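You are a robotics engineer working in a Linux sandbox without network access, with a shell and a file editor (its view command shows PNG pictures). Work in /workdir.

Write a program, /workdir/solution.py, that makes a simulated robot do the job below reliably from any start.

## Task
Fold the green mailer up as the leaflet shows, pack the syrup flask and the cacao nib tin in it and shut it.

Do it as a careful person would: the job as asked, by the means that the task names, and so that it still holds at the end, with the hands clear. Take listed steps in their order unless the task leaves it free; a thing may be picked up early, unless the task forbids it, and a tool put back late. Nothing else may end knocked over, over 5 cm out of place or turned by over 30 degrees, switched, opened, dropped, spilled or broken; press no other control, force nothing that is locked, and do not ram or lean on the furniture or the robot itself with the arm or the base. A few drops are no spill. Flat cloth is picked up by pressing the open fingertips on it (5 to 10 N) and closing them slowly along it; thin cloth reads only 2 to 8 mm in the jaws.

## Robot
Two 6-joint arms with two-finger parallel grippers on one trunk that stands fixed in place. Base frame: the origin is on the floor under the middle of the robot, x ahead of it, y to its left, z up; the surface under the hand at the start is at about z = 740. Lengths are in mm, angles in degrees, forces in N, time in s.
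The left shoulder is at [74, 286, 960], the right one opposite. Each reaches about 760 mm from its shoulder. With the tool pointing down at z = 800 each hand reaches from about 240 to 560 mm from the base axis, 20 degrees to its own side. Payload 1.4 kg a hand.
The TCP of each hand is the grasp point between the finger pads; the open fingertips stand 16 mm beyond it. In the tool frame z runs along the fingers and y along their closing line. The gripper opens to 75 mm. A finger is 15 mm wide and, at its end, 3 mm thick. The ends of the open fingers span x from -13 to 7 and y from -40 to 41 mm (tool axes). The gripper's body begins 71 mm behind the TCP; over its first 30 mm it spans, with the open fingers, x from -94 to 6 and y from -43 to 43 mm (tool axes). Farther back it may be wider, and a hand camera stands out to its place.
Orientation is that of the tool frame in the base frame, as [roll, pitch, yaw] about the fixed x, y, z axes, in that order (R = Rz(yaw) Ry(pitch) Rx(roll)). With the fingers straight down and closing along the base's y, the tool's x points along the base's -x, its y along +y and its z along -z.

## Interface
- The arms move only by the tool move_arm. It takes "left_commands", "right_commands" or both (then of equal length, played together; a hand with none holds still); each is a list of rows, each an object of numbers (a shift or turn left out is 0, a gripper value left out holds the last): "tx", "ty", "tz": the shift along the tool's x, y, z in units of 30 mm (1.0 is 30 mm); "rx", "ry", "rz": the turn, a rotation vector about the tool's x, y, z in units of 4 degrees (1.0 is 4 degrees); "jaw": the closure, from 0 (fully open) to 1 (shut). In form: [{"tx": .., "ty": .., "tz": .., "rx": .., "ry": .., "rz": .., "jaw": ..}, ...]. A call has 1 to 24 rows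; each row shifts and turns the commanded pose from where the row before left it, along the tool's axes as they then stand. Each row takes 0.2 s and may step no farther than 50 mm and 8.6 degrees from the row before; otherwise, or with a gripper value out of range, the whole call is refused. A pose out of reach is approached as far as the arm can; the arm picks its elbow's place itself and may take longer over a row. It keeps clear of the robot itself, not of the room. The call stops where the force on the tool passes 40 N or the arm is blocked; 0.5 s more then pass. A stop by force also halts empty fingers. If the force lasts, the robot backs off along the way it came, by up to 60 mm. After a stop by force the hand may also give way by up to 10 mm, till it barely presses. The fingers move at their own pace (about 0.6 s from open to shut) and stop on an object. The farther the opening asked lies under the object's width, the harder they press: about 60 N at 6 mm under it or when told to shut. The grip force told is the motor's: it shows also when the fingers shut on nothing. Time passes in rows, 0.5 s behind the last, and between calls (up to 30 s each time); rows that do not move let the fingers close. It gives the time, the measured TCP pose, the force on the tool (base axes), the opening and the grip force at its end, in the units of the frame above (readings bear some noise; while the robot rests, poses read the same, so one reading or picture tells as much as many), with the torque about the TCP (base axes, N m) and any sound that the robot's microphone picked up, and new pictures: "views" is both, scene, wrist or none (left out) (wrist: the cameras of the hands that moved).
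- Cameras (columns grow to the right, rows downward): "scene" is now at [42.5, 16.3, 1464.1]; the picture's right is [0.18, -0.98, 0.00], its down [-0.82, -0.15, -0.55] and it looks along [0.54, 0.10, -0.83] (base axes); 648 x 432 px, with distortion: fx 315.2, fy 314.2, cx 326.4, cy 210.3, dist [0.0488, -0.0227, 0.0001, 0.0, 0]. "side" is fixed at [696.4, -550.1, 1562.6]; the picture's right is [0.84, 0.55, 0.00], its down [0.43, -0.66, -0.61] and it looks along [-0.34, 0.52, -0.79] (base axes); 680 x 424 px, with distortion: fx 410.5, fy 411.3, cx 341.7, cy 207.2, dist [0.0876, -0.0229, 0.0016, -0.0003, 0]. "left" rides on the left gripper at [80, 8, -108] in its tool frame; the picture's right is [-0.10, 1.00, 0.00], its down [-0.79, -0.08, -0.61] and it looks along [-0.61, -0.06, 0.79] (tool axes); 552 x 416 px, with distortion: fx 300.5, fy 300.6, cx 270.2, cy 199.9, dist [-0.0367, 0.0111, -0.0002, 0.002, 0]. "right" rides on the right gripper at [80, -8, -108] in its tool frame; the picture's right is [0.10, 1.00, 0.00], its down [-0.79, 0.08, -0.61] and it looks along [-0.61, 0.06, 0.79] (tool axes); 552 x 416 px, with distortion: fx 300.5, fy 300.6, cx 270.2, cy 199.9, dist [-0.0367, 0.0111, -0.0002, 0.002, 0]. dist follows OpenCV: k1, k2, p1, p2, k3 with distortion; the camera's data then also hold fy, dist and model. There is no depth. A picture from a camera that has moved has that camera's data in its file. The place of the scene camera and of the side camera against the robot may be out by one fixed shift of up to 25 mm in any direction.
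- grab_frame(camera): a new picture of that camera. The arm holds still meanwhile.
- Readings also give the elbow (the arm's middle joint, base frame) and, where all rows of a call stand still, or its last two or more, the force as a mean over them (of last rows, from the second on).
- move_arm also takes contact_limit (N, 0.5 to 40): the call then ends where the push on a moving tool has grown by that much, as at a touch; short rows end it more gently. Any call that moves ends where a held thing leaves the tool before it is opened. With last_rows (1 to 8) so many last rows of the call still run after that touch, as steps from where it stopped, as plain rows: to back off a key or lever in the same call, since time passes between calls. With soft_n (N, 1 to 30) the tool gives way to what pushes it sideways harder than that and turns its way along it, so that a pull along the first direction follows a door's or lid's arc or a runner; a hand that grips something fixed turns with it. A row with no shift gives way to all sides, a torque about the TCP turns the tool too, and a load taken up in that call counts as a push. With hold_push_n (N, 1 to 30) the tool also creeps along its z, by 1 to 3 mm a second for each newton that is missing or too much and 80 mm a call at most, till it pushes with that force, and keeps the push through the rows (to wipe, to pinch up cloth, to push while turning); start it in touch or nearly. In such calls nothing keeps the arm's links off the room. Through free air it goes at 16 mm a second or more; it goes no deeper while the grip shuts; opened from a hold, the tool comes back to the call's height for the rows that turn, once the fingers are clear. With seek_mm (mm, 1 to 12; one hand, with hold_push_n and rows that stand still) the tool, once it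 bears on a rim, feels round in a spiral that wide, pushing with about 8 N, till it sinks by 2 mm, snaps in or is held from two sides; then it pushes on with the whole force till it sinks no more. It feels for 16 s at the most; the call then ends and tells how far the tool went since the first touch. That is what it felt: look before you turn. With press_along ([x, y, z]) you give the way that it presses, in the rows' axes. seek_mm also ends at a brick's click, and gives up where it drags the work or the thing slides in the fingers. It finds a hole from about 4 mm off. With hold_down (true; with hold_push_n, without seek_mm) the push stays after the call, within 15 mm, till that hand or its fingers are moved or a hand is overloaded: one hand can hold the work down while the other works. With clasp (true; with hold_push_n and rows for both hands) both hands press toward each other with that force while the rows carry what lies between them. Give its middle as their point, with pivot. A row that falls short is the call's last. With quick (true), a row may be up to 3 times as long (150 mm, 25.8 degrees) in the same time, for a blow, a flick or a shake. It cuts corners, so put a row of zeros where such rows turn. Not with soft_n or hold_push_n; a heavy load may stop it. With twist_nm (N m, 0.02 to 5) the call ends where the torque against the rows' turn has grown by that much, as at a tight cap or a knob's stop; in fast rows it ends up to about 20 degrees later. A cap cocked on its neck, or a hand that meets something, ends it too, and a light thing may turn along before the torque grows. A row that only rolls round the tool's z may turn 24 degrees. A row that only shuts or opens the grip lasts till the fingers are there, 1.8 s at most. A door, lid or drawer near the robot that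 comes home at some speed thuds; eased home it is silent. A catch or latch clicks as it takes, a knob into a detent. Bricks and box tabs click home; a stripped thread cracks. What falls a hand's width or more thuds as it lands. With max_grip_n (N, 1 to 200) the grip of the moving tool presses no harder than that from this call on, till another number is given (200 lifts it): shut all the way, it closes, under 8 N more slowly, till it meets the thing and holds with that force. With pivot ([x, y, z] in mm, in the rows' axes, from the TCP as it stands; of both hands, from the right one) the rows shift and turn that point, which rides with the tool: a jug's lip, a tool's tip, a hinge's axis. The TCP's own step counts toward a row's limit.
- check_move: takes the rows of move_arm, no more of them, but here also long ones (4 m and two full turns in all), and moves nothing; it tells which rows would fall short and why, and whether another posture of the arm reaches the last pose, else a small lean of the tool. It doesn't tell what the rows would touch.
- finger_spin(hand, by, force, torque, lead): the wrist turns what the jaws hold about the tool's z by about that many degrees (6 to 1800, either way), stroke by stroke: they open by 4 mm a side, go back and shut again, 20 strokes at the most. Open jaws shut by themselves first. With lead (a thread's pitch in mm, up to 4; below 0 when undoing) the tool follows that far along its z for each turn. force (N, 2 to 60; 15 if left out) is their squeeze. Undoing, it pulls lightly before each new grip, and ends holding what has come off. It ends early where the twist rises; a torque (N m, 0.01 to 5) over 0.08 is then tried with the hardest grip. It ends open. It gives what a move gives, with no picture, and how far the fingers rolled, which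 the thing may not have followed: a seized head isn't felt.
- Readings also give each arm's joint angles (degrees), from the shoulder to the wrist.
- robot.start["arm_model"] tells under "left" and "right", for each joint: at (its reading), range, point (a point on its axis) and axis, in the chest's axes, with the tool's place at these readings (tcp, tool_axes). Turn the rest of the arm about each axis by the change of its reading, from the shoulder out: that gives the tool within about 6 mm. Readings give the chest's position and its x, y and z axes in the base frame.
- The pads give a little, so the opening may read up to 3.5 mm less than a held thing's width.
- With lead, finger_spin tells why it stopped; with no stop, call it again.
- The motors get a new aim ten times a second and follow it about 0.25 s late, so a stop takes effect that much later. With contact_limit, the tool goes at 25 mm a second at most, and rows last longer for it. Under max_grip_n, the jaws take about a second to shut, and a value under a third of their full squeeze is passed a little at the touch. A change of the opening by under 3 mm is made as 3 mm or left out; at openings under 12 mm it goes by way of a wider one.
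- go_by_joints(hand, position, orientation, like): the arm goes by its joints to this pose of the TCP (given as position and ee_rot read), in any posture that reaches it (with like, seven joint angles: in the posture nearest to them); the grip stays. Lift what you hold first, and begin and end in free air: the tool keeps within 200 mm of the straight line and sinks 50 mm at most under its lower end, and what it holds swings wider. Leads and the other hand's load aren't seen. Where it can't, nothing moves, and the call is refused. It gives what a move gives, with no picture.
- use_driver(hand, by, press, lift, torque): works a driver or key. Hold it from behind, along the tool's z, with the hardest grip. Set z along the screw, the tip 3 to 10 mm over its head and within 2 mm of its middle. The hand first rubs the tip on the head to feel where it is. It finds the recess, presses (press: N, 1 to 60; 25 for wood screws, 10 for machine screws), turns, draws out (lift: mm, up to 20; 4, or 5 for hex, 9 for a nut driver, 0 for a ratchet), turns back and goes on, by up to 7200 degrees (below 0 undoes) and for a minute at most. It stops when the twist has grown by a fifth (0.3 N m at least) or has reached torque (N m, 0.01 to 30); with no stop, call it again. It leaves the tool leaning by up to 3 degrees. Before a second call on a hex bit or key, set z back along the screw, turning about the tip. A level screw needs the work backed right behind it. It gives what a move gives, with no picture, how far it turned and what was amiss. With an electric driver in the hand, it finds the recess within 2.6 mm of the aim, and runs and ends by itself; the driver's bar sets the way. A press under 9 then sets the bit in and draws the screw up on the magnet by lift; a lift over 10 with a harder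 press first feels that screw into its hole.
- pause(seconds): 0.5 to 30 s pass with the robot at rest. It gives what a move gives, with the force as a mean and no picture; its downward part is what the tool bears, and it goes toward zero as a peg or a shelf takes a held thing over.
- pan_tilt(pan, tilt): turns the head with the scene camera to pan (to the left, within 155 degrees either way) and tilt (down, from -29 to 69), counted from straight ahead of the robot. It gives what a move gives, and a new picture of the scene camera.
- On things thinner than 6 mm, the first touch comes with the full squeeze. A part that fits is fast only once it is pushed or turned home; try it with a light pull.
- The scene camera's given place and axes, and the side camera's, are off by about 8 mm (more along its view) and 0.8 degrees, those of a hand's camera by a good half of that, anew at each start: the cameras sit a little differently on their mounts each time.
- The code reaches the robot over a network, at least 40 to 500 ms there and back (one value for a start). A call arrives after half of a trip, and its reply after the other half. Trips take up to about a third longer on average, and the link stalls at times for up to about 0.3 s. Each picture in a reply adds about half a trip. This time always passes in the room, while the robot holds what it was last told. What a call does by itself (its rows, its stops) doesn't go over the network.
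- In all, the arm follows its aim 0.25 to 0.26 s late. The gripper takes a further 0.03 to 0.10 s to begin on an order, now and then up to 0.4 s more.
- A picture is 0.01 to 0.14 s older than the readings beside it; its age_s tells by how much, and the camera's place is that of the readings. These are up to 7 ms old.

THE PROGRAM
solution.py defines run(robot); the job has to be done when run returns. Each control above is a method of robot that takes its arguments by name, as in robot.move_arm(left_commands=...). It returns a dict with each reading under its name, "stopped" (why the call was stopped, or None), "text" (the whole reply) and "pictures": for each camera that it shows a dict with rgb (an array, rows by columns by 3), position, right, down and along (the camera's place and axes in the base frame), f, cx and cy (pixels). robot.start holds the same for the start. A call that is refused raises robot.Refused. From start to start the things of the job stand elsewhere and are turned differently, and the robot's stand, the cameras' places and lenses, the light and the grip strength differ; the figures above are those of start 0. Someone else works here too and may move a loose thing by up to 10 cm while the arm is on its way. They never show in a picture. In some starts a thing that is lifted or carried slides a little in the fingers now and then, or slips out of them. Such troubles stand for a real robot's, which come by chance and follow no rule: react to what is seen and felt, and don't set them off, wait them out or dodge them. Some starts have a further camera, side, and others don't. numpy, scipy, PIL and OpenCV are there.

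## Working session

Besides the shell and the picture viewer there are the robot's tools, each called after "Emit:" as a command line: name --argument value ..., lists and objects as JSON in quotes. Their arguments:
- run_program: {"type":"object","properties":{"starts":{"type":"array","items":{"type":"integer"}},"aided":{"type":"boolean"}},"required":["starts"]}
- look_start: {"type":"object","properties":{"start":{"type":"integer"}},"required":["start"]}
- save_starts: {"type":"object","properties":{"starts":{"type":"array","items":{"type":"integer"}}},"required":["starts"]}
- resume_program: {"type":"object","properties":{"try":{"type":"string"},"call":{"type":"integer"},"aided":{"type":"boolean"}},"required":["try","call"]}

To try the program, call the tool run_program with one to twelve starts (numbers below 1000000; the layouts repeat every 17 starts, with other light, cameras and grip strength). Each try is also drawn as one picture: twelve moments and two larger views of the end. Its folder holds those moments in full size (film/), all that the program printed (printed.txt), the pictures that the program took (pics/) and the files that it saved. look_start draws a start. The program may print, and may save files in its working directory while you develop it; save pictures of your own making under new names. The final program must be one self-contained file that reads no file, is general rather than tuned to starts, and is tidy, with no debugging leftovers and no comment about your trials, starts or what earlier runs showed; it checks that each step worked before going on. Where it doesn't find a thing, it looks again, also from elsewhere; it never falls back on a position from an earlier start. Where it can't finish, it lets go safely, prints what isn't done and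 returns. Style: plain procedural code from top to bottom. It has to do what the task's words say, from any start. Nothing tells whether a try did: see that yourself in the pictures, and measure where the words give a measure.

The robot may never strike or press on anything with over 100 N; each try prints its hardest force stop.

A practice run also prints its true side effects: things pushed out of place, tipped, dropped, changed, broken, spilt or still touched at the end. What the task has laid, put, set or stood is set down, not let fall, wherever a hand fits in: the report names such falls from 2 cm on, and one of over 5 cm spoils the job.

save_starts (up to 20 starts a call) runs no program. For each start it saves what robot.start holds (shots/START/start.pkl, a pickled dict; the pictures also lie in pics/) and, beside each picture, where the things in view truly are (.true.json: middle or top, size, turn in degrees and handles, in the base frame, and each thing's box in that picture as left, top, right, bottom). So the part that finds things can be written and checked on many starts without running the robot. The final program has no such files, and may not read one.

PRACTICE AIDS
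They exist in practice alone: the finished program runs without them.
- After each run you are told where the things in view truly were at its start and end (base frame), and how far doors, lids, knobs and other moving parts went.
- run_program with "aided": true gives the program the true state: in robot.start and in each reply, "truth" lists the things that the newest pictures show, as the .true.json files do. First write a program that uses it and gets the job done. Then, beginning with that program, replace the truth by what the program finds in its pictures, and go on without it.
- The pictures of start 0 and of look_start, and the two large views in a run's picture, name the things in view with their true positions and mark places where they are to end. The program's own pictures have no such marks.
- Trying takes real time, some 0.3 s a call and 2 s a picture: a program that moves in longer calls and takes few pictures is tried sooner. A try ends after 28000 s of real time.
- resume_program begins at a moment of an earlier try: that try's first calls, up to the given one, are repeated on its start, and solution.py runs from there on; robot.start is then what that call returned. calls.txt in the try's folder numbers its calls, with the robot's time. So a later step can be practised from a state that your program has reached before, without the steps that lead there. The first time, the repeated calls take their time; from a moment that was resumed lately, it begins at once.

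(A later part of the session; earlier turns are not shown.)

```bash
cd /workdir && ls && wc -l *.py && cat core.py
```

```text
L.py
__pycache__
box.py
cal.pkl
cam.py
core.py
crop.py
dev.py
dr.sh
dry.py
drydir
e1.py
e10.py
e11.py
e12.py
e13.py
e14.py
e15.py
e16.py
e17.py
e18.py
e19.py
e2.py
e20.py
e3.py
e4.py
e5.py
e6.py
e7.py
e8.py
e9.py
fitk.py
geo.py
last.sh
lib0.py
mk.sh
model.py
mont.py
obs.py
pics
runs
search.py
shots
solution.py
start0
steps.py
t.py
t2.py
truth.py
v
vis0.py
x.py
     1 L.py
    42 box.py
    17 cam.py
   389 core.py
    13 crop.py
   107 dev.py
    55 dry.py
    30 e1.py
    53 e10.py
    13 e11.py
    16 e12.py
    32 e13.py
    63 e14.py
    72 e15.py
    60 e16.py
   100 e17.py
   111 e18.py
    89 e19.py
    23 e2.py
    91 e20.py
    44 e3.py
    48 e4.py
    53 e5.py
    49 e6.py
    44 e7.py
    30 e8.py
    27 e9.py
    23 fitk.py
    17 geo.py
    85 lib0.py
   109 model.py
    15 mont.py
     7 obs.py
    23 search.py
   664 solution.py
    34 steps.py
    12 t.py
    49 t2.py
    16 truth.py
    49 vis0.py
   125 x.py
  2900 total
from collections import namedtuple

import cv2
import numpy as np
from scipy.optimize import least_squares
from scipy.spatial.transform import Rotation

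HANDS = ('left', 'right')
TABLE = 740.0
CARD = 2.8
S = {}


# ---------------------------------------------------------------- geometry

def vec(*a):
    return np.array(a, float)


def norm(v):
    return float(np.linalg.norm(v))


def unit(v):
    return np.asarray(v, float) / norm(v)


def rv(v):
    return cv2.Rodrigues(np.radians(np.asarray(v, float)))[0]


def rlog(R):
    return Rotation.from_matrix(R).as_rotvec(degrees=True)


def rot(axis, angle):
    a = np.radians(np.asarray(angle, float))
    i, j = (axis + 1) % 3, (axis + 2) % 3
    R = np.zeros(a.shape + (3, 3))
    R[..., axis, axis] = 1
    R[..., i, i] = R[..., j, j] = np.cos(a)
    R[..., j, i] = np.sin(a)
    R[..., i, j] = -np.sin(a)
    return R


def frame(z, x):
    z = unit(z)
    x = unit(np.asarray(x, float) - z * (z @ x))
    return np.column_stack([x, np.cross(z, x), z])


def compose(a, b):
    return a[0] + a[1] @ b[0], a[1] @ b[1]


def invert(a):
    return -a[1].T @ a[0], a[1].T


def blend(a, b, f):
    return a[0] + (b[0] - a[0]) * f, a[1] @ rv(rlog(a[1].T @ b[1]) * f)


# ---------------------------------------------------------------- arms

DOWN = frame([0, 0, -1], vec(-1, 0, 0))
TIP = vec(44, 0, 182.3)
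LIMITS = np.array([[-148, 173], [-88, 118], [2, 175], [-88, 88], [2, 178], [-118, 118]], float)
STIFFNESS = vec(80, 80, 80, 10, 10, 10)
# place and turn of a working point of the hand, the force and moment (N, N mm) that it exerts there,
# and that point from the fingertips
Spot = namedtuple('Spot', 'p R push point')
# joint offsets, sag per N m, shift of the arm's foot, shift and turn of its camera
ARM_MEAN = vec(0, 0, 0, 0, 0, 0, 0, .05, .3, .7, .5, 0, 0, 0, 0, 0, 0, 0, 0, 0, 0)
ARM_SPREAD = vec(1, 1, 2, 3, 3, 3, .01, .15, .3, .8, .8, .01, 7, 4, 3, 5, 5, 5, .4, .4, .4)


def side(hand):
    return 1 if hand == 'left' else -1


def other(hand):
    return 'right' if hand == 'left' else 'left'


def spot(pose, push=(0, 0, 0), point=(0, 0, 0), twist=(0, 0, 0)):
    return Spot(vec(*pose[0]), pose[1], vec(*push, *twist), vec(*point))


def chain(hand, q):
    """Fingertip poses, joint places and joint axes for rows of joint angles."""
    s = side(hand)
    q = np.atleast_2d(q)
    links = [[60, 300 * s, 960], [20, 0, 0], [0, 0, 264], [-60, 0, 245], [0, 0, -74], [0, 0, 0]]
    signs = vec(-s, 1, 1, 1, s, s)
    angles = (q - [0, 0, 0, 180, 90, 0]) * signs
    p, R, places, axes = np.zeros((len(q), 3)), np.tile(np.eye(3), (len(q), 1, 1)), [], []
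    for k, axis in enumerate((2, 1, 1, 1, 0, 2)):
        p = p + R @ vec(*links[k])
        R = R @ rot(axis, angles[:, k])
        places.append(p)
        axes.append(R[:, :, axis] * signs[k])
    R = R @ DOWN
    return p + R @ TIP, R, np.stack(places, 1), np.stack(axes, 1)


def ik(hand, pose):
    """Joint angles for a fingertip pose, and their margin to the limits."""
    s = side(hand)
    w = pose[0] - pose[1] @ TIP - [60, s * 300, 960]
    heading = np.degrees(np.arctan2(w[1], w[0]))
    M = rot(2, -heading) @ pose[1] @ DOWN.T
    pitch = np.arctan2(M[0, 2], M[2, 2])
    swing = np.degrees(np.arcsin(np.clip(-M[1, 2], -1, 1)))
    roll = np.degrees(np.arctan2(M[1, 0], M[1, 1]))
    r, z = np.hypot(w[0], w[1]) - 20 + 74 * np.sin(pitch), w[2] + 74 * np.cos(pitch)
    fore, d = np.hypot(60, 245), np.hypot(r, z)
    bend = np.arccos(np.clip((d * d - 264 ** 2 - fore ** 2) / (528 * fore), -1, 1))
    upper = np.degrees(np.arctan2(r, z) - np.arctan2(fore * np.sin(bend), 264 + fore * np.cos(bend)))
    elbow = np.degrees(bend + np.arctan2(60, 245))
    q = vec(-s * heading, upper, elbow, np.degrees(pitch) + 180 - upper - elbow, 90 + s * swing, s * roll)
    return q, min((q - LIMITS[:, 0]).min(), (LIMITS[:, 1] - q).min(), (264 + fore - d) / 2)


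def true_poses(hand, q, x):
    """Where the fingertips really are at the joint readings q, given the arm's errors x."""
    _, R, O, A = chain(hand, q)
    load = np.zeros((len(O), 6))
    masses = [(1.2, (O[:, 1] + O[:, 2]) / 2, 2), (1.0, (O[:, 2] + O[:, 3]) / 2, 3),
              (.45, .3 * O[:, 3] + .7 * O[:, 4], 4), (1.1, O[:, 4] + R @ vec(5, 0, 55), 6)]
    for mass, place, k in masses:
        load[:, :k] += (np.cross(place[:, None] - O, [0, 0, -.00981 * mass]) * A).sum(-1)[:, :k]
    p, R, _, _ = chain(hand, q + x[:6] + x[6:12] * load)
    return p + x[12:15], R


def corrected(hand, pose, bend=0):
    """The true pose at a pose as read; bend is a further turn of the joints."""
    q = ik(hand, pose)[0]
    p0, R0, _, _ = chain(hand, q)
    p, R = true_poses(hand, q + bend, S['arm'][hand])
    return pose[0] + p[0] - p0[0], R[0] @ R0[0].T @ pose[1]


def commanded(hand, goal):
    """What to command so that the soft arm gets to a spot and pushes there as the spot says."""
    pose = goal.p - goal.R @ goal.point, goal.R
    guess = pose[0], rv(rlog(pose[1]))
    for _ in range(4):
        p, R = corrected(hand, guess)
        guess = guess[0] + pose[0] - p, guess[1] @ rv(rlog(R.T @ pose[1]))
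    q = ik(hand, guess)[0]
    p0, R0, O, A = chain(hand, q)
    torque = ((np.cross(goal.p - O[0], goal.push[:3]) + goal.push[3:]) * A[0]).sum(1) / 1000
    p, R, _, _ = chain(hand, q + torque * (np.degrees(1 / STIFFNESS) + S['arm'][hand][6:12]))
    return guess[0] + p[0] - p0[0], R[0] @ R0[0].T @ guess[1]


def reading(hand, reply=None):
    reply = reply or S['reply']
    R = Rotation.from_euler('xyz', reply[hand + '_ee_rot'], degrees=True).as_matrix()
    return vec(*reply[hand + '_position']) + 16 * R[:, 2], R


def tip(hand):
    """The true pose of the fingertips, with what the load bends beyond the motors."""
    pose = reading(hand)
    torque = STIFFNESS * np.radians(ik(hand, pose)[0] - ik(hand, S['command'][hand])[0])
    return corrected(hand, pose, torque * S['arm'][hand][6:12])


def here(hand):
    """The spot where the hand's working point is."""
    p, R = tip(hand)
    point = S['aim'][hand].point
    return Spot(p + R @ point, R, np.zeros(6), point)


def force(hand):
    return vec(*S['reply'][hand + '_ft_force'])


def rest_at_reading(hand):
    S['command'][hand] = reading(hand)
    S['aim'][hand] = here(hand)


def begin(robot):
    S.update(robot=robot, reply=robot.start, arm={h: ARM_MEAN.copy() for h in HANDS}, command={})
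    S['aim'] = {h: Spot(None, None, None, np.zeros(3)) for h in HANDS}
    for h in HANDS:
        rest_at_reading(h)


def between(a, b, f):
    return Spot(*blend(a, b, f), a.push + (b.push - a.push) * f, a.point + (b.point - a.point) * f)


def rows_for(hand, spots):
    rows, (p, R) = [], S['command'][hand]
    for goal in spots:
        q, Q = commanded(hand, goal)
        step = np.r_[R.T @ (q - 16 * Q[:, 2] - p + 16 * R[:, 2]) / 30, rlog(R.T @ Q) / 4]
        rows.append(dict(zip(('tx', 'ty', 'tz', 'rx', 'ry', 'rz'), step.tolist())))
        p, R = q, Q
    return rows, (p, R)


def move(step=35.0, gap=None, gradual=False, rest=0, **options):
    """Take one hand or both through lists of spots, in step; False if the call ended early."""
    paths = {h: options.pop(h) for h in HANDS if h in options}
    paths = {h: [S['aim'][h]] + (path if isinstance(path, list) else [path]) for h, path in paths.items()}
    legs = max(len(path) for path in paths.values())
    spots = {h: [] for h in paths}
    for k in range(1, legs):
        ends = {h: (path + path[-1:] * legs)[k - 1:k + 1] for h, path in paths.items()}
        n = 1
        for h, (a, b) in ends.items():
            c, d = commanded(h, a), commanded(h, b)
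            n = max(n, norm(b.p - a.p) / step, norm(d[0] - c[0]) / max(step, 15), norm(rlog(c[1].T @ d[1])) / 7)
        for h, (a, b) in ends.items():
            spots[h] += [between(a, b, f) for f in np.linspace(0, 1, int(np.ceil(n)) + 1)[1:]]
    spots = {h: path + path[-1:] * rest for h, path in spots.items()}
    count = max(len(path) for path in spots.values())
    began = {h: S['reply'][h + '_opening'] for h in spots}
    for first in range(0, count, 24):
        arguments = {k: v for k, v in options.items() if k != 'views' or first + 24 >= count}
        for h, path in spots.items():
            rows, S['command'][h] = rows_for(h, path[first:first + 24])
            opening = gap.get(h) if isinstance(gap, dict) else gap
            if opening is not None:
                for k, row in enumerate(rows, first + 1):
                    share = min(1, k / (count - rest)) if gradual else 1
                    row['jaw'] = float(np.clip(1 - (began[h] + (opening - began[h]) * share) / 75, 0, 1))
            arguments[h + '_commands'], S['aim'][h] = rows, path[first:first + 24][-1]
        S['reply'] = reply = S['robot'].move_arm(**arguments)
        if reply['stopped'] or 'as far as the arm can' in reply['text']:
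            for h in paths:
                rest_at_reading(h)
            return False
    return True


# ---------------------------------------------------------------- cameras

def camera_pose(picture):
    u, _, v = np.linalg.svd(np.column_stack([picture['right'], picture['down'], picture['along']]))
    return vec(*picture['position']), u @ v


def project(picture, pose, points):
    Y = (np.asarray(points, float) - pose[0]) @ pose[1]
    z = np.maximum(Y[..., 2], 5)
    x, y = Y[..., 0] / z, Y[..., 1] / z
    k1, k2, p1, p2, k3 = picture.get('dist', np.zeros(5))
    r = np.minimum(x * x + y * y, 2.5)
    g = 1 + r * (k1 + r * (k2 + r * k3))
    return np.stack([picture['f'] * (x * g + 2 * p1 * x * y + p2 * (r + 2 * x * x)) + picture['cx'],
                     picture.get('fy', picture['f']) * (y * g + p1 * (r + 2 * y * y) + 2 * p2 * x * y)
                     + picture['cy']], -1)


def sample(image, uv):
    return cv2.remap(image, np.float32(uv[..., 0]), np.float32(uv[..., 1]), cv2.INTER_LINEAR)


def mount(hand, x):
    p, R = S['mount'][hand]
    return p + x[15:18], rv(x[18:21]) @ R


HALF = np.array([(0, -114.6), (7, -117.5), (10, -124.6), (93, -124.6), (93, -122.5), (120, -121), (143, -108),
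                 (143, -62), (140, -58.8), (93, -58.8), (93, -57.2), (163.5, -57.2), (163.5, -53.2), (235.7, -50.8),
                 (235.7, 50.8), (163.5, 53.2), (163.5, 57.2), (93, 57.2), (93, 58.8), (140, 58.8), (143, 62),
                 (143, 108), (120, 121), (93, 122.5), (83, 127), (100, 131.7), (112.5, 138.3), (125, 148.7),
                 (135, 161), (142.5, 174), (142.5, 207.5), (83, 229), (83, 236), (77.7, 236), (77.7, 279),
                 (75.5, 288), (69, 295), (60, 297.3), (0, 297.3)], float)
OUTLINE = np.vstack([HALF, HALF[-2:0:-1] * [-1, 1]])


def rim(polygon, step=4.0):
    """Points along an anticlockwise polygon, and their outward normals."""
    points, normals = [], []
    for a, b in zip(polygon, np.roll(polygon, -1, 0)):
        n = int(norm(b - a) / step)
        for k in range(n):
            points.append([*(a + (b - a) * (k + .5) / n), 0])
            normals.append(unit([b[1] - a[1], a[0] - b[0], 0]))
    return np.array(points), np.array(normals)


def fit_flat(picture, pose, search=10):
    """The camera's pose against the flat blank, from the blank's outline, with its information matrix."""
    p, R = pose
    image = cv2.GaussianBlur(picture['rgb'].astype(np.float32), (0, 0), .7)
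    red = image[..., 0].copy()
    green = np.float32((image[..., 1] > 1.15 * red) & (image[..., 1] > 40))
    bright = np.float32((red > 100) & (image[..., 1] < 1.1 * red))
    edge, N = rim(OUTLINE)
    soft = cv2.GaussianBlur(green - bright, (0, 0), 3)
    turns = [R @ rv([a, b, 0]) for a in range(-search, search + 1) for b in range(-search, search + 1)]
    scores = [sample(soft, project(picture, (p, Q), np.stack([edge - 4 * N, edge + 4 * N]))) for Q in turns]
    R = turns[np.argmax([np.maximum(v[0], 0) @ np.maximum(-v[1], 0) for v in scores])]
    for reach in (14, 9, 5, 3, 3):
        P = edge + np.outer(((p - edge) * N).sum(1) < 0, [0, 0, CARD])
        uv = project(picture, (p, R), P)
        n = (project(picture, (p, R), P + np.cross([0, 0, 1], N)) - uv)[:, ::-1] * [1, -1]
        n *= (np.sign(((project(picture, (p, R), P + N) - uv) * n).sum(1)) / (np.hypot(*n.T) + 1e-9))[:, None]
        s = np.arange(-reach - 4, reach + 4.1, .5)
        lines = uv[:, None] + s[None, :, None] * n[:, None]
        values = sample(red, lines)
        slope = values[:, 9:-7] - values[:, 7:-9]
        good = slope * (sample(green, lines)[:, :-16] > .9) * (sample(bright, lines)[:, 16:] > .9)
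        i = np.arange(len(P))
        k = np.clip(np.argmax(good * np.exp(-(s[8:-8] / reach) ** 2 / 2), 1), 1, good.shape[1] - 2)
        ok = (good[i, k] > 12) & ((P - p) @ R[:, 2] > 30)
        if ok.sum() < 40:
            return None
        bend = np.minimum(slope[i, k - 1] - 2 * slope[i, k] + slope[i, k + 1], -1e-3)
        offset = s[8:-8][k] + .5 * np.clip(.5 * (slope[i, k - 1] - slope[i, k + 1]) / bend, -1, 1)
        found = uv + offset[:, None] * n

        def misses(x):
            d = project(picture, (p + x[:3], rv(x[3:]) @ R), P[ok]) - found[ok]
            return np.r_[(d * n[ok]).sum(1), x[:3] / 20, x[3:] / 5]

        fit = least_squares(misses, np.zeros(6), loss='cauchy', f_scale=reach / 4)
        p, R = p + fit.x[:3], rv(fit.x[3:]) @ R
    if np.median(abs(fit.fun)) > .7:
        return None
    spread = 2 * np.linalg.inv(fit.jac.T @ fit.jac) + np.diag([.5] * 3 + [.1] * 3) ** 2
    return dict(pose=(p, R), count=int(ok.sum()), weight=np.linalg.cholesky(np.linalg.inv(spread)).T)


def fingertips(hand, reply):
    """Pairs of (point in the fingertip frame, its pixel) for the finger ends in a wrist picture."""
    picture, gap = reply['pictures'][hand], reply[hand + '_opening']
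    pairs = []
    for y in ((-gap / 2 - 1, gap / 2 + 1) if gap > 20 else (0,)):
        point = vec(5.5, y, 0)
        u, v = np.int32(project(picture, S['mount'][hand], point)) - [45, 35]
        patch = cv2.GaussianBlur(picture['rgb'][v:v + 80, u:u + 90, 1].astype(np.float32), (0, 0), .6)
        patch = cv2.resize(patch, None, fx=4, fy=4, interpolation=cv2.INTER_CUBIC)
        dark = np.percentile(patch[-40:], 12)
        level = (dark + np.percentile(patch[:60], 40)) / 2
        for _ in range(2):
            count, labels, stats, _ = cv2.connectedComponentsWithStats(np.uint8(patch < level))
            rooted = [k for k in range(1, count) if stats[k, 1] + stats[k, 3] == len(patch) and stats[k, 1] > 24]
            if not rooted:
                break
            k = max(rooted, key=lambda j: stats[j, 4])
            top = stats[k, 1]
            columns = np.nonzero(labels[top:top + 10] == k)[1]
            above = patch[top - 20:top - 8, int(columns.mean())].mean()
            level = (patch[top + 10:top + 24, int(columns.mean())].mean() + above) / 2
        else:
            if np.ptp(columns) < 56 and above > 1.4 * dark:
                pairs.append((point, vec(u + (columns.mean() + .5) / 4 - .5, v + top / 4 - .5)))
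    return pairs


def box_frame(x):
    return vec(x[0], x[1], TABLE), rot(2, x[2])


def calibrate(views, tips, lenses, guess, spread):
    """Fit both arms' errors and the blank's place to wrist views of the blank and of the fingertips."""
    def unpack(y):
        arms = {h: ARM_MEAN + ARM_SPREAD * y[3 + 21 * k:24 + 21 * k] for k, h in enumerate(HANDS)}
        return guess + spread * y[:3], arms

    def misses(y):
        place, arms = unpack(y)
        out = []
        for h in HANDS:
            m = mount(h, arms[h])
            out += [(project(lenses[h], m, point) - pixel) / .7 for point, pixel in tips[h]]
            if views[h]:
                for view, *pose in zip(views[h], *true_poses(h, np.array([v['q'] for v in views[h]]), arms[h])):
                    p, R = compose(invert(box_frame(place)), compose(pose, m))
                    turn = np.degrees(cv2.Rodrigues(R @ view['pose'][1].T)[0][:, 0])
                    out.append(view['weight'] @ np.r_[p - view['pose'][0], turn])
        r = np.concatenate(out)
        return np.r_[y, r / (1 + r * r / 4) ** .25]

    fit = least_squares(misses, np.zeros(45))
    S['place'], S['arm'] = unpack(fit.x)
    return float(np.sqrt(np.mean(fit.fun[45:] ** 2)))
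```

```bash
cd /workdir && cat box.py dev.py steps.py mk.sh dr.sh
```

```text
# ---------------------------------------------------------------- the mailer

# each panel's parent, a point of its crease and the way it extends from there, in the flat blank
CREASES = {'fw': ('base', (0, -56.5), (0, -1)), 'bw': ('base', (0, 56.5), (0, 1)),
           'l': ('bw', (0, 125.6), (0, 1)), 'tf': ('l', (0, 235.3), (0, 1))}
for letter, sign in (('r', 1), ('l', -1)):
    for name, parent, x in (('ow', 'base', 93.2), ('wt', letter + 'ow', 162.3), ('iw', letter + 'wt', 169),
                            ('fe', 'fw', 90), ('be', 'bw', 90), ('lw', 'l', 82)):
        CREASES[letter + name] = parent, (sign * x, 0), (sign, 0)


def panel(name, folds):
    """The pose that takes the flat blank to where this panel is, given the angles of the creases."""
    if name == 'base':
        return np.zeros(3), np.eye(3)
    parent, point, way = CREASES[name]
    point, R = vec(*point, CARD / 2), rv(np.cross([*way, 0], [0, 0, 1]) * folds.get(name, 0))
    return compose(panel(parent, folds), (point - R @ point, R))


def on(name, folds, point):
    p, R = panel(name, folds)
    return p + R @ vec(*point)


def ori(hand, yaw=0, out=0, back=0):
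    """Fingers down in the mailer's axes: yaw 0 has the camera to the front, 90 to the hand's own side;
    the hand leans out to that side and back toward the robot."""
    s = side(hand)
    return rv([back, -s * out, 0]) @ rot(2, 90 - s * yaw) @ DOWN


def at(p, R, push=(0, 0, 0), point=(0, 0, 0), twist=(0, 0, 0)):
    """A spot given in the mailer's axes."""
    axes = S['box'][1]
    return spot(compose(S['box'], (vec(*p), R)), axes @ vec(*push), point, axes @ vec(*twist))


def local(pose):
    return compose(invert(S['box']), pose)

import pickle,time
T0=time.time()
np.set_printoptions(precision=1, suppress=True, linewidth=200)
LOG=[]
def log(*a):
    LOG.append(' '.join(str(x) for x in a)); open('out.txt','w').write('\n'.join(LOG)+'\n')
def show(tag,*hands):
    r=S['reply']
    extra=[l for l in r['text'].split('\n') if not l.startswith(('t:','left_','right_','chest','head','left joints','right joints'))]
    log(tag,'t',r['t'],*[f"| {h[0]} {local(here(h))[0]} lag {local(S['aim'][h])[0]-local(here(h))[0]} F {S['box'][1].T@force(h)} o {r[h+'_opening']:.0f}" for h in hands],'|',angles(),*[e[-110:] for e in extra])
def angles():
    T=S['reply'].get('truth',[]); o=[]
    for t in T:
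        if 'now' in t and abs(t['now'])>1.5: o.append(''.join(w[0] for w in t['name'].split()[2:])+'=%.0f'%t['now']) if S.setdefault('seen',{}).get(t['name'],0)!=round(t['now']) else 0; S['seen'][t['name']]=round(t['now'])
    for t in T:
        if t['name']=='green mailer': o.append('box(%d,%d,%d,%d,t%d)'%(*t['centre'],t['yaw'],t['tilt']))
    return ' '.join(sorted(o))
def ang(n):
    for t in S['reply'].get('truth',[]):
        if 'now' in t and ''.join(w[0] for w in t['name'].split()[2:])==n: return t['now']
def snap(*cams):
    for c in cams:
        r=S['robot'].grab_frame(camera=c); S['reply']={**S['reply'],**{k:r[k] for k in ('truth','pictures') if k in r}}
def plain(x):
    if isinstance(x,np.ndarray): return np.round(x,6).tolist()
    if isinstance(x,dict): return {k:plain(v) for k,v in x.items()}
    if isinstance(x,(list,tuple)): return [plain(v) for v in x]
    if isinstance(x,np.generic): return x.item()
    return x
def mark(name):
    open(name+'.state','w').write(repr(plain({k:S[k] for k in S if k not in ('robot','reply')}))); log('MARK',name,'t',S['reply']['t'],'calls',len(REC))
REC=[]
class Spy:
    def __init__(s,r): s.r=r; s.start=r.start
    def __getattr__(s,n):
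        f=getattr(s.r,n)
        def g(**k):
            o=f(**k)
            REC.append((n,{a:b for a,b in k.items() if 'commands' not in a},dict(S['command']),{a:b for a,b in o.items() if a!='pictures'},repr(plain({k:S[k] for k in S if k not in ('robot','reply')}))))
            pickle.dump(REC,open('rec.pkl','wb'))
            return o
        return g
def unplain(v):
    if isinstance(v,dict): return {k:unplain(x) for k,x in v.items()}
    if not isinstance(v,list) or not v: return v
    try: a=np.array(v,float)
    except ValueError: return tuple(unplain(x) for x in v)
    return Rotation.from_matrix(a).as_matrix() if a.shape==(3,3) and abs(np.linalg.det(a)-1)<.01 else a
def restore(robot,st):
    begin(Spy(robot)); S.update(unplain(st))
    if 'box' not in S: S['box']=box_frame(S['place'])
    S.setdefault('folds',{})
    for h in HANDS:
        a=S['aim'][h]; S['aim'][h]=Spot(a[0],a[1],np.r_[a[2],0,0,0][:6],a[3]) if 'aim' in st else spot(corrected(h,S['command'][h]))
def truth_place(r):
    d={t['name']:t for t in r['truth']}; P=lambda n:np.array(d['green mailer '+n]['centre'][:2])
    v=sum(P('right '+n)-P('left '+n) for n in('inner wall','wall top','outer wall','front ear','back ear') if 'green mailer right '+n in d and 'green mailer left '+n in d)
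    return vec(*d['green mailer']['centre'][:2],np.degrees(np.arctan2(v[1],v[0])))
def park(h): return spot((vec(280,330*side(h),940),DOWN))
class Stop(Exception): pass
def go(tag=None,**k):
    hands=[h for h in HANDS if h in k]; ok=move(**k)
    if tag or not ok: show(tag or 'FAIL',*hands)
    if not ok: raise Stop
def run(robot):
    try: main(robot)
    except Stop: log('stopped')
def A(*n): return [ang(k) for k in n]
def dry(): return globals().get('DRY')
def true_place(guess):
    if dry(): S['place']=np.array(guess,float)
    else: snap('scene'); S['place']=truth_place(S['reply'])
    S['box']=box_frame(S['place'])

def true_box(guess):
    if dry(): S['place']=np.array(guess,float)
    else:
        snap('scene'); t=[t for t in S['reply']['truth'] if t['name']=='green mailer']
        if t: S['place']=vec(*t[0]['centre'][:2],t[0]['yaw'])
    S['box']=box_frame(S['place'])
def tilted(edge,y,yaw,angle):
    R=rot(2,yaw)@rot(0,-angle); return vec(*edge)-R@vec(0,y,0),R
def pad(h,lean,roll=0,yaw=0):
    s=side(h); return rot(2,s*yaw)@rot(1,-s*lean)@rot(0,roll)@ori(h)
def finger(R,way,gap,x=0,up=0):
    """the tip of the finger that lies toward way"""
    return x,np.sign(R[:,1]@vec(*way))*gap/2,-up
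def near(tag,h,goal,tol=3,tries=3,mask=(1,1,1),**k):
    """move, then shift the command by what is missing"""
    path=goal if isinstance(goal,list) else [goal]; goal=path[-1]; go(**{h:path},**k); bias=np.zeros(3); B=S['box'][1]; n=0
    for n in range(tries):
        lag=B@(B.T@(goal.p-here(h).p)*mask)
        if norm(lag)<tol or dry(): break
        bias=bias+lag; go(**{h:goal._replace(p=goal.p+bias)})
    log(tag,'t',S['reply']['t'],h[0],local(here(h))[0],'bias',B.T@bias,'F',B.T@force(h),'o%.0f'%S['reply'][h+'_opening'],'|',angles(),*[l for l in S['reply']['text'].split('\n') if 'sound' in l or 'click' in l])
def track(tag,h,path,bias=None,gain=.8,cap=30,mask=(1,1,1),each=None,**k):
    """leg by leg, shifting the command by the lag of the last leg"""
    B=S['box'][1]; bias=np.zeros(3) if bias is None else bias
    for g in path:
        for _ in range(3):
            if move(**{h:g._replace(p=g.p+bias)},**k) or 'left the tool' not in S['reply']['text']: break
            log('   left the tool')
        log(tag,'t',S['reply']['t'],h[0],local(here(h))[0],'lag',B.T@(g.p-here(h).p),'bias',B.T@bias,'F',B.T@force(h),'o%.0f'%S['reply'][h+'_opening'],'|',angles())
        if not dry(): bias=np.clip(bias+gain*B@(B.T@(g.p-here(h).p)*mask),-cap,cap)
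        if each: each()
    return bias
def F(**k): S['folds'].update(k)
def holder(b,x,lean,back=18,gap=30):
    s=side(b); Rb=ori(b,0,lean,back)
    return lambda z,F=0,N=0: at((-s*x-s*z*lean/150,-3-z*.15,z),Rb,(s*N,0,-F),finger(Rb,(-s,0,-.5),gap))
def hold(b,*k):
    H=holder(b,*k); go(gap=k[3] if len(k)>3 else 30,**{b:[H(130),H(40)]}); go('hold',step=15,**{b:[H(8),H(3,18)]})
def unhold(b,*k):
    H=holder(b,*k); go(**{b:[H(8),H(130)]})
def ear_spot(a,t,e,f,F):
    s=-side(a); wall='bw' if t>0 else 'fw'; ear=('r' if s>0 else 'l')+wall[0]+'e'
    R=rot(2,-s*14)@ori(a,-66,43) if t>0 else rot(2,s*10)@ori(a,-84,43)
    f={wall:f,ear:e}; return at(on(ear,f,(s*124,t*83,-3)),R,F*panel(ear,f)[1][:,2])
def overfold(a,t):
    s=-side(a); wall='bw' if t>0 else 'fw'; ear=('r' if s>0 else 'l')+wall[0]+'e'; E=lambda *k:ear_spot(a,t,*k); R=E(0,0,0).R; R=S['box'][1].T@R
    go(gap=0,**{a:[at((s*160,t*40,70),R),at((s*125,t*45,42),R)]})
    F(**{wall:58,ear:158}); near('over',a,[E(80,60,1),E(115,60,2),E(140,60,2),E(162,60,2)],step=12,mask=(1,1,0),tol=5,tries=1); snap('side')
    F(**{wall:55,ear:82}); go('out',step=20,**{a:[E(125,60,1),E(90,60,0),at((s*140,t*40,45),R)]})
def door_spot(a,angle,r,lean,F):
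    s=-side(a); c,n=np.cos(np.radians(angle)),np.sin(np.radians(angle)); R=rot(0,angle/10)@pad(a,lean)
    return at((s*(93.2+r*c+1.4*n),-5,1.4+r*n-1.4*c),R,(-s*F*n,0,F*c),finger(R,(s,0,-.5),75,5))
def raise_wall(a,t):
    s=-side(a); wall='bw' if t>0 else 'fw'; R=ori(a,-90,47); gap=24
    P=lambda y,z,F=0,N=0: at((s*74,t*y,z),R,(0,-t*N,-F),finger(R,(0,t,0),gap,-5))
    go(gap=gap,**{a:[P(54,98)]}); go('on',step=8,**{a:[P(54,78),P(54,70,4)]})
    F(**{wall:80}); go('wall',step=8,**{a:[P(42,68,5,.5),P(26,66,5,.5)]})
    g=here(a); F(**{wall:68}); go('left',step=12,**{a:[g._replace(p=g.p+[0,0,8]),g._replace(p=g.p+[0,0,32])]})
def rails(b):
    s=-side(b); R=ori(b,-90,47); P=lambda z,F=0: at((s*72,0,z),R,(0,0,-F),(-5,0,0))
    go(gap=75,**{b:[P(95)]}); near('over',b,P(82),tol=2,tries=2,mask=(0,1,0)); bias=S['aim'][b].p-P(82).p; Q=lambda *k:P(*k)._replace(p=P(*k).p+bias)
    go('touch',step=6,**{b:[Q(74),Q(68,8)]}); snap('side',b)
    F(fw=90,bw=90); go('rails',step=1.5,gap=50,gradual=True,**{b:Q(66,12)})
    go('rails',step=1.5,gap=30,gradual=True,**{b:Q(62,15)}); snap('side',b)
def W(a,lean,x,z,N=0,T=0,gap=58):
    s=-side(a); R=rot(0,20)@pad(a,lean); return at((s*x,-14,z),R,(-s*N,0,-T),finger(R,(s,0,-.5),gap))
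#!/bin/bash
# mk.sh exp.py [statefile]
( cat core.py; [ -f box.py ] && cat box.py; cat dev.py; [ -n "$2" ] && echo "ST=$(cat $2)"; cat $1 ) > solution.py
python3 -m py_compile solution.py
#!/bin/bash
python3 dry.py $1 2>&1 | grep -v '^ *$' | grep -v MARK | cut -c1-170 | awk '/\^/{printf " %s",$0; next}{printf "\n%s",$0}'; echo
```

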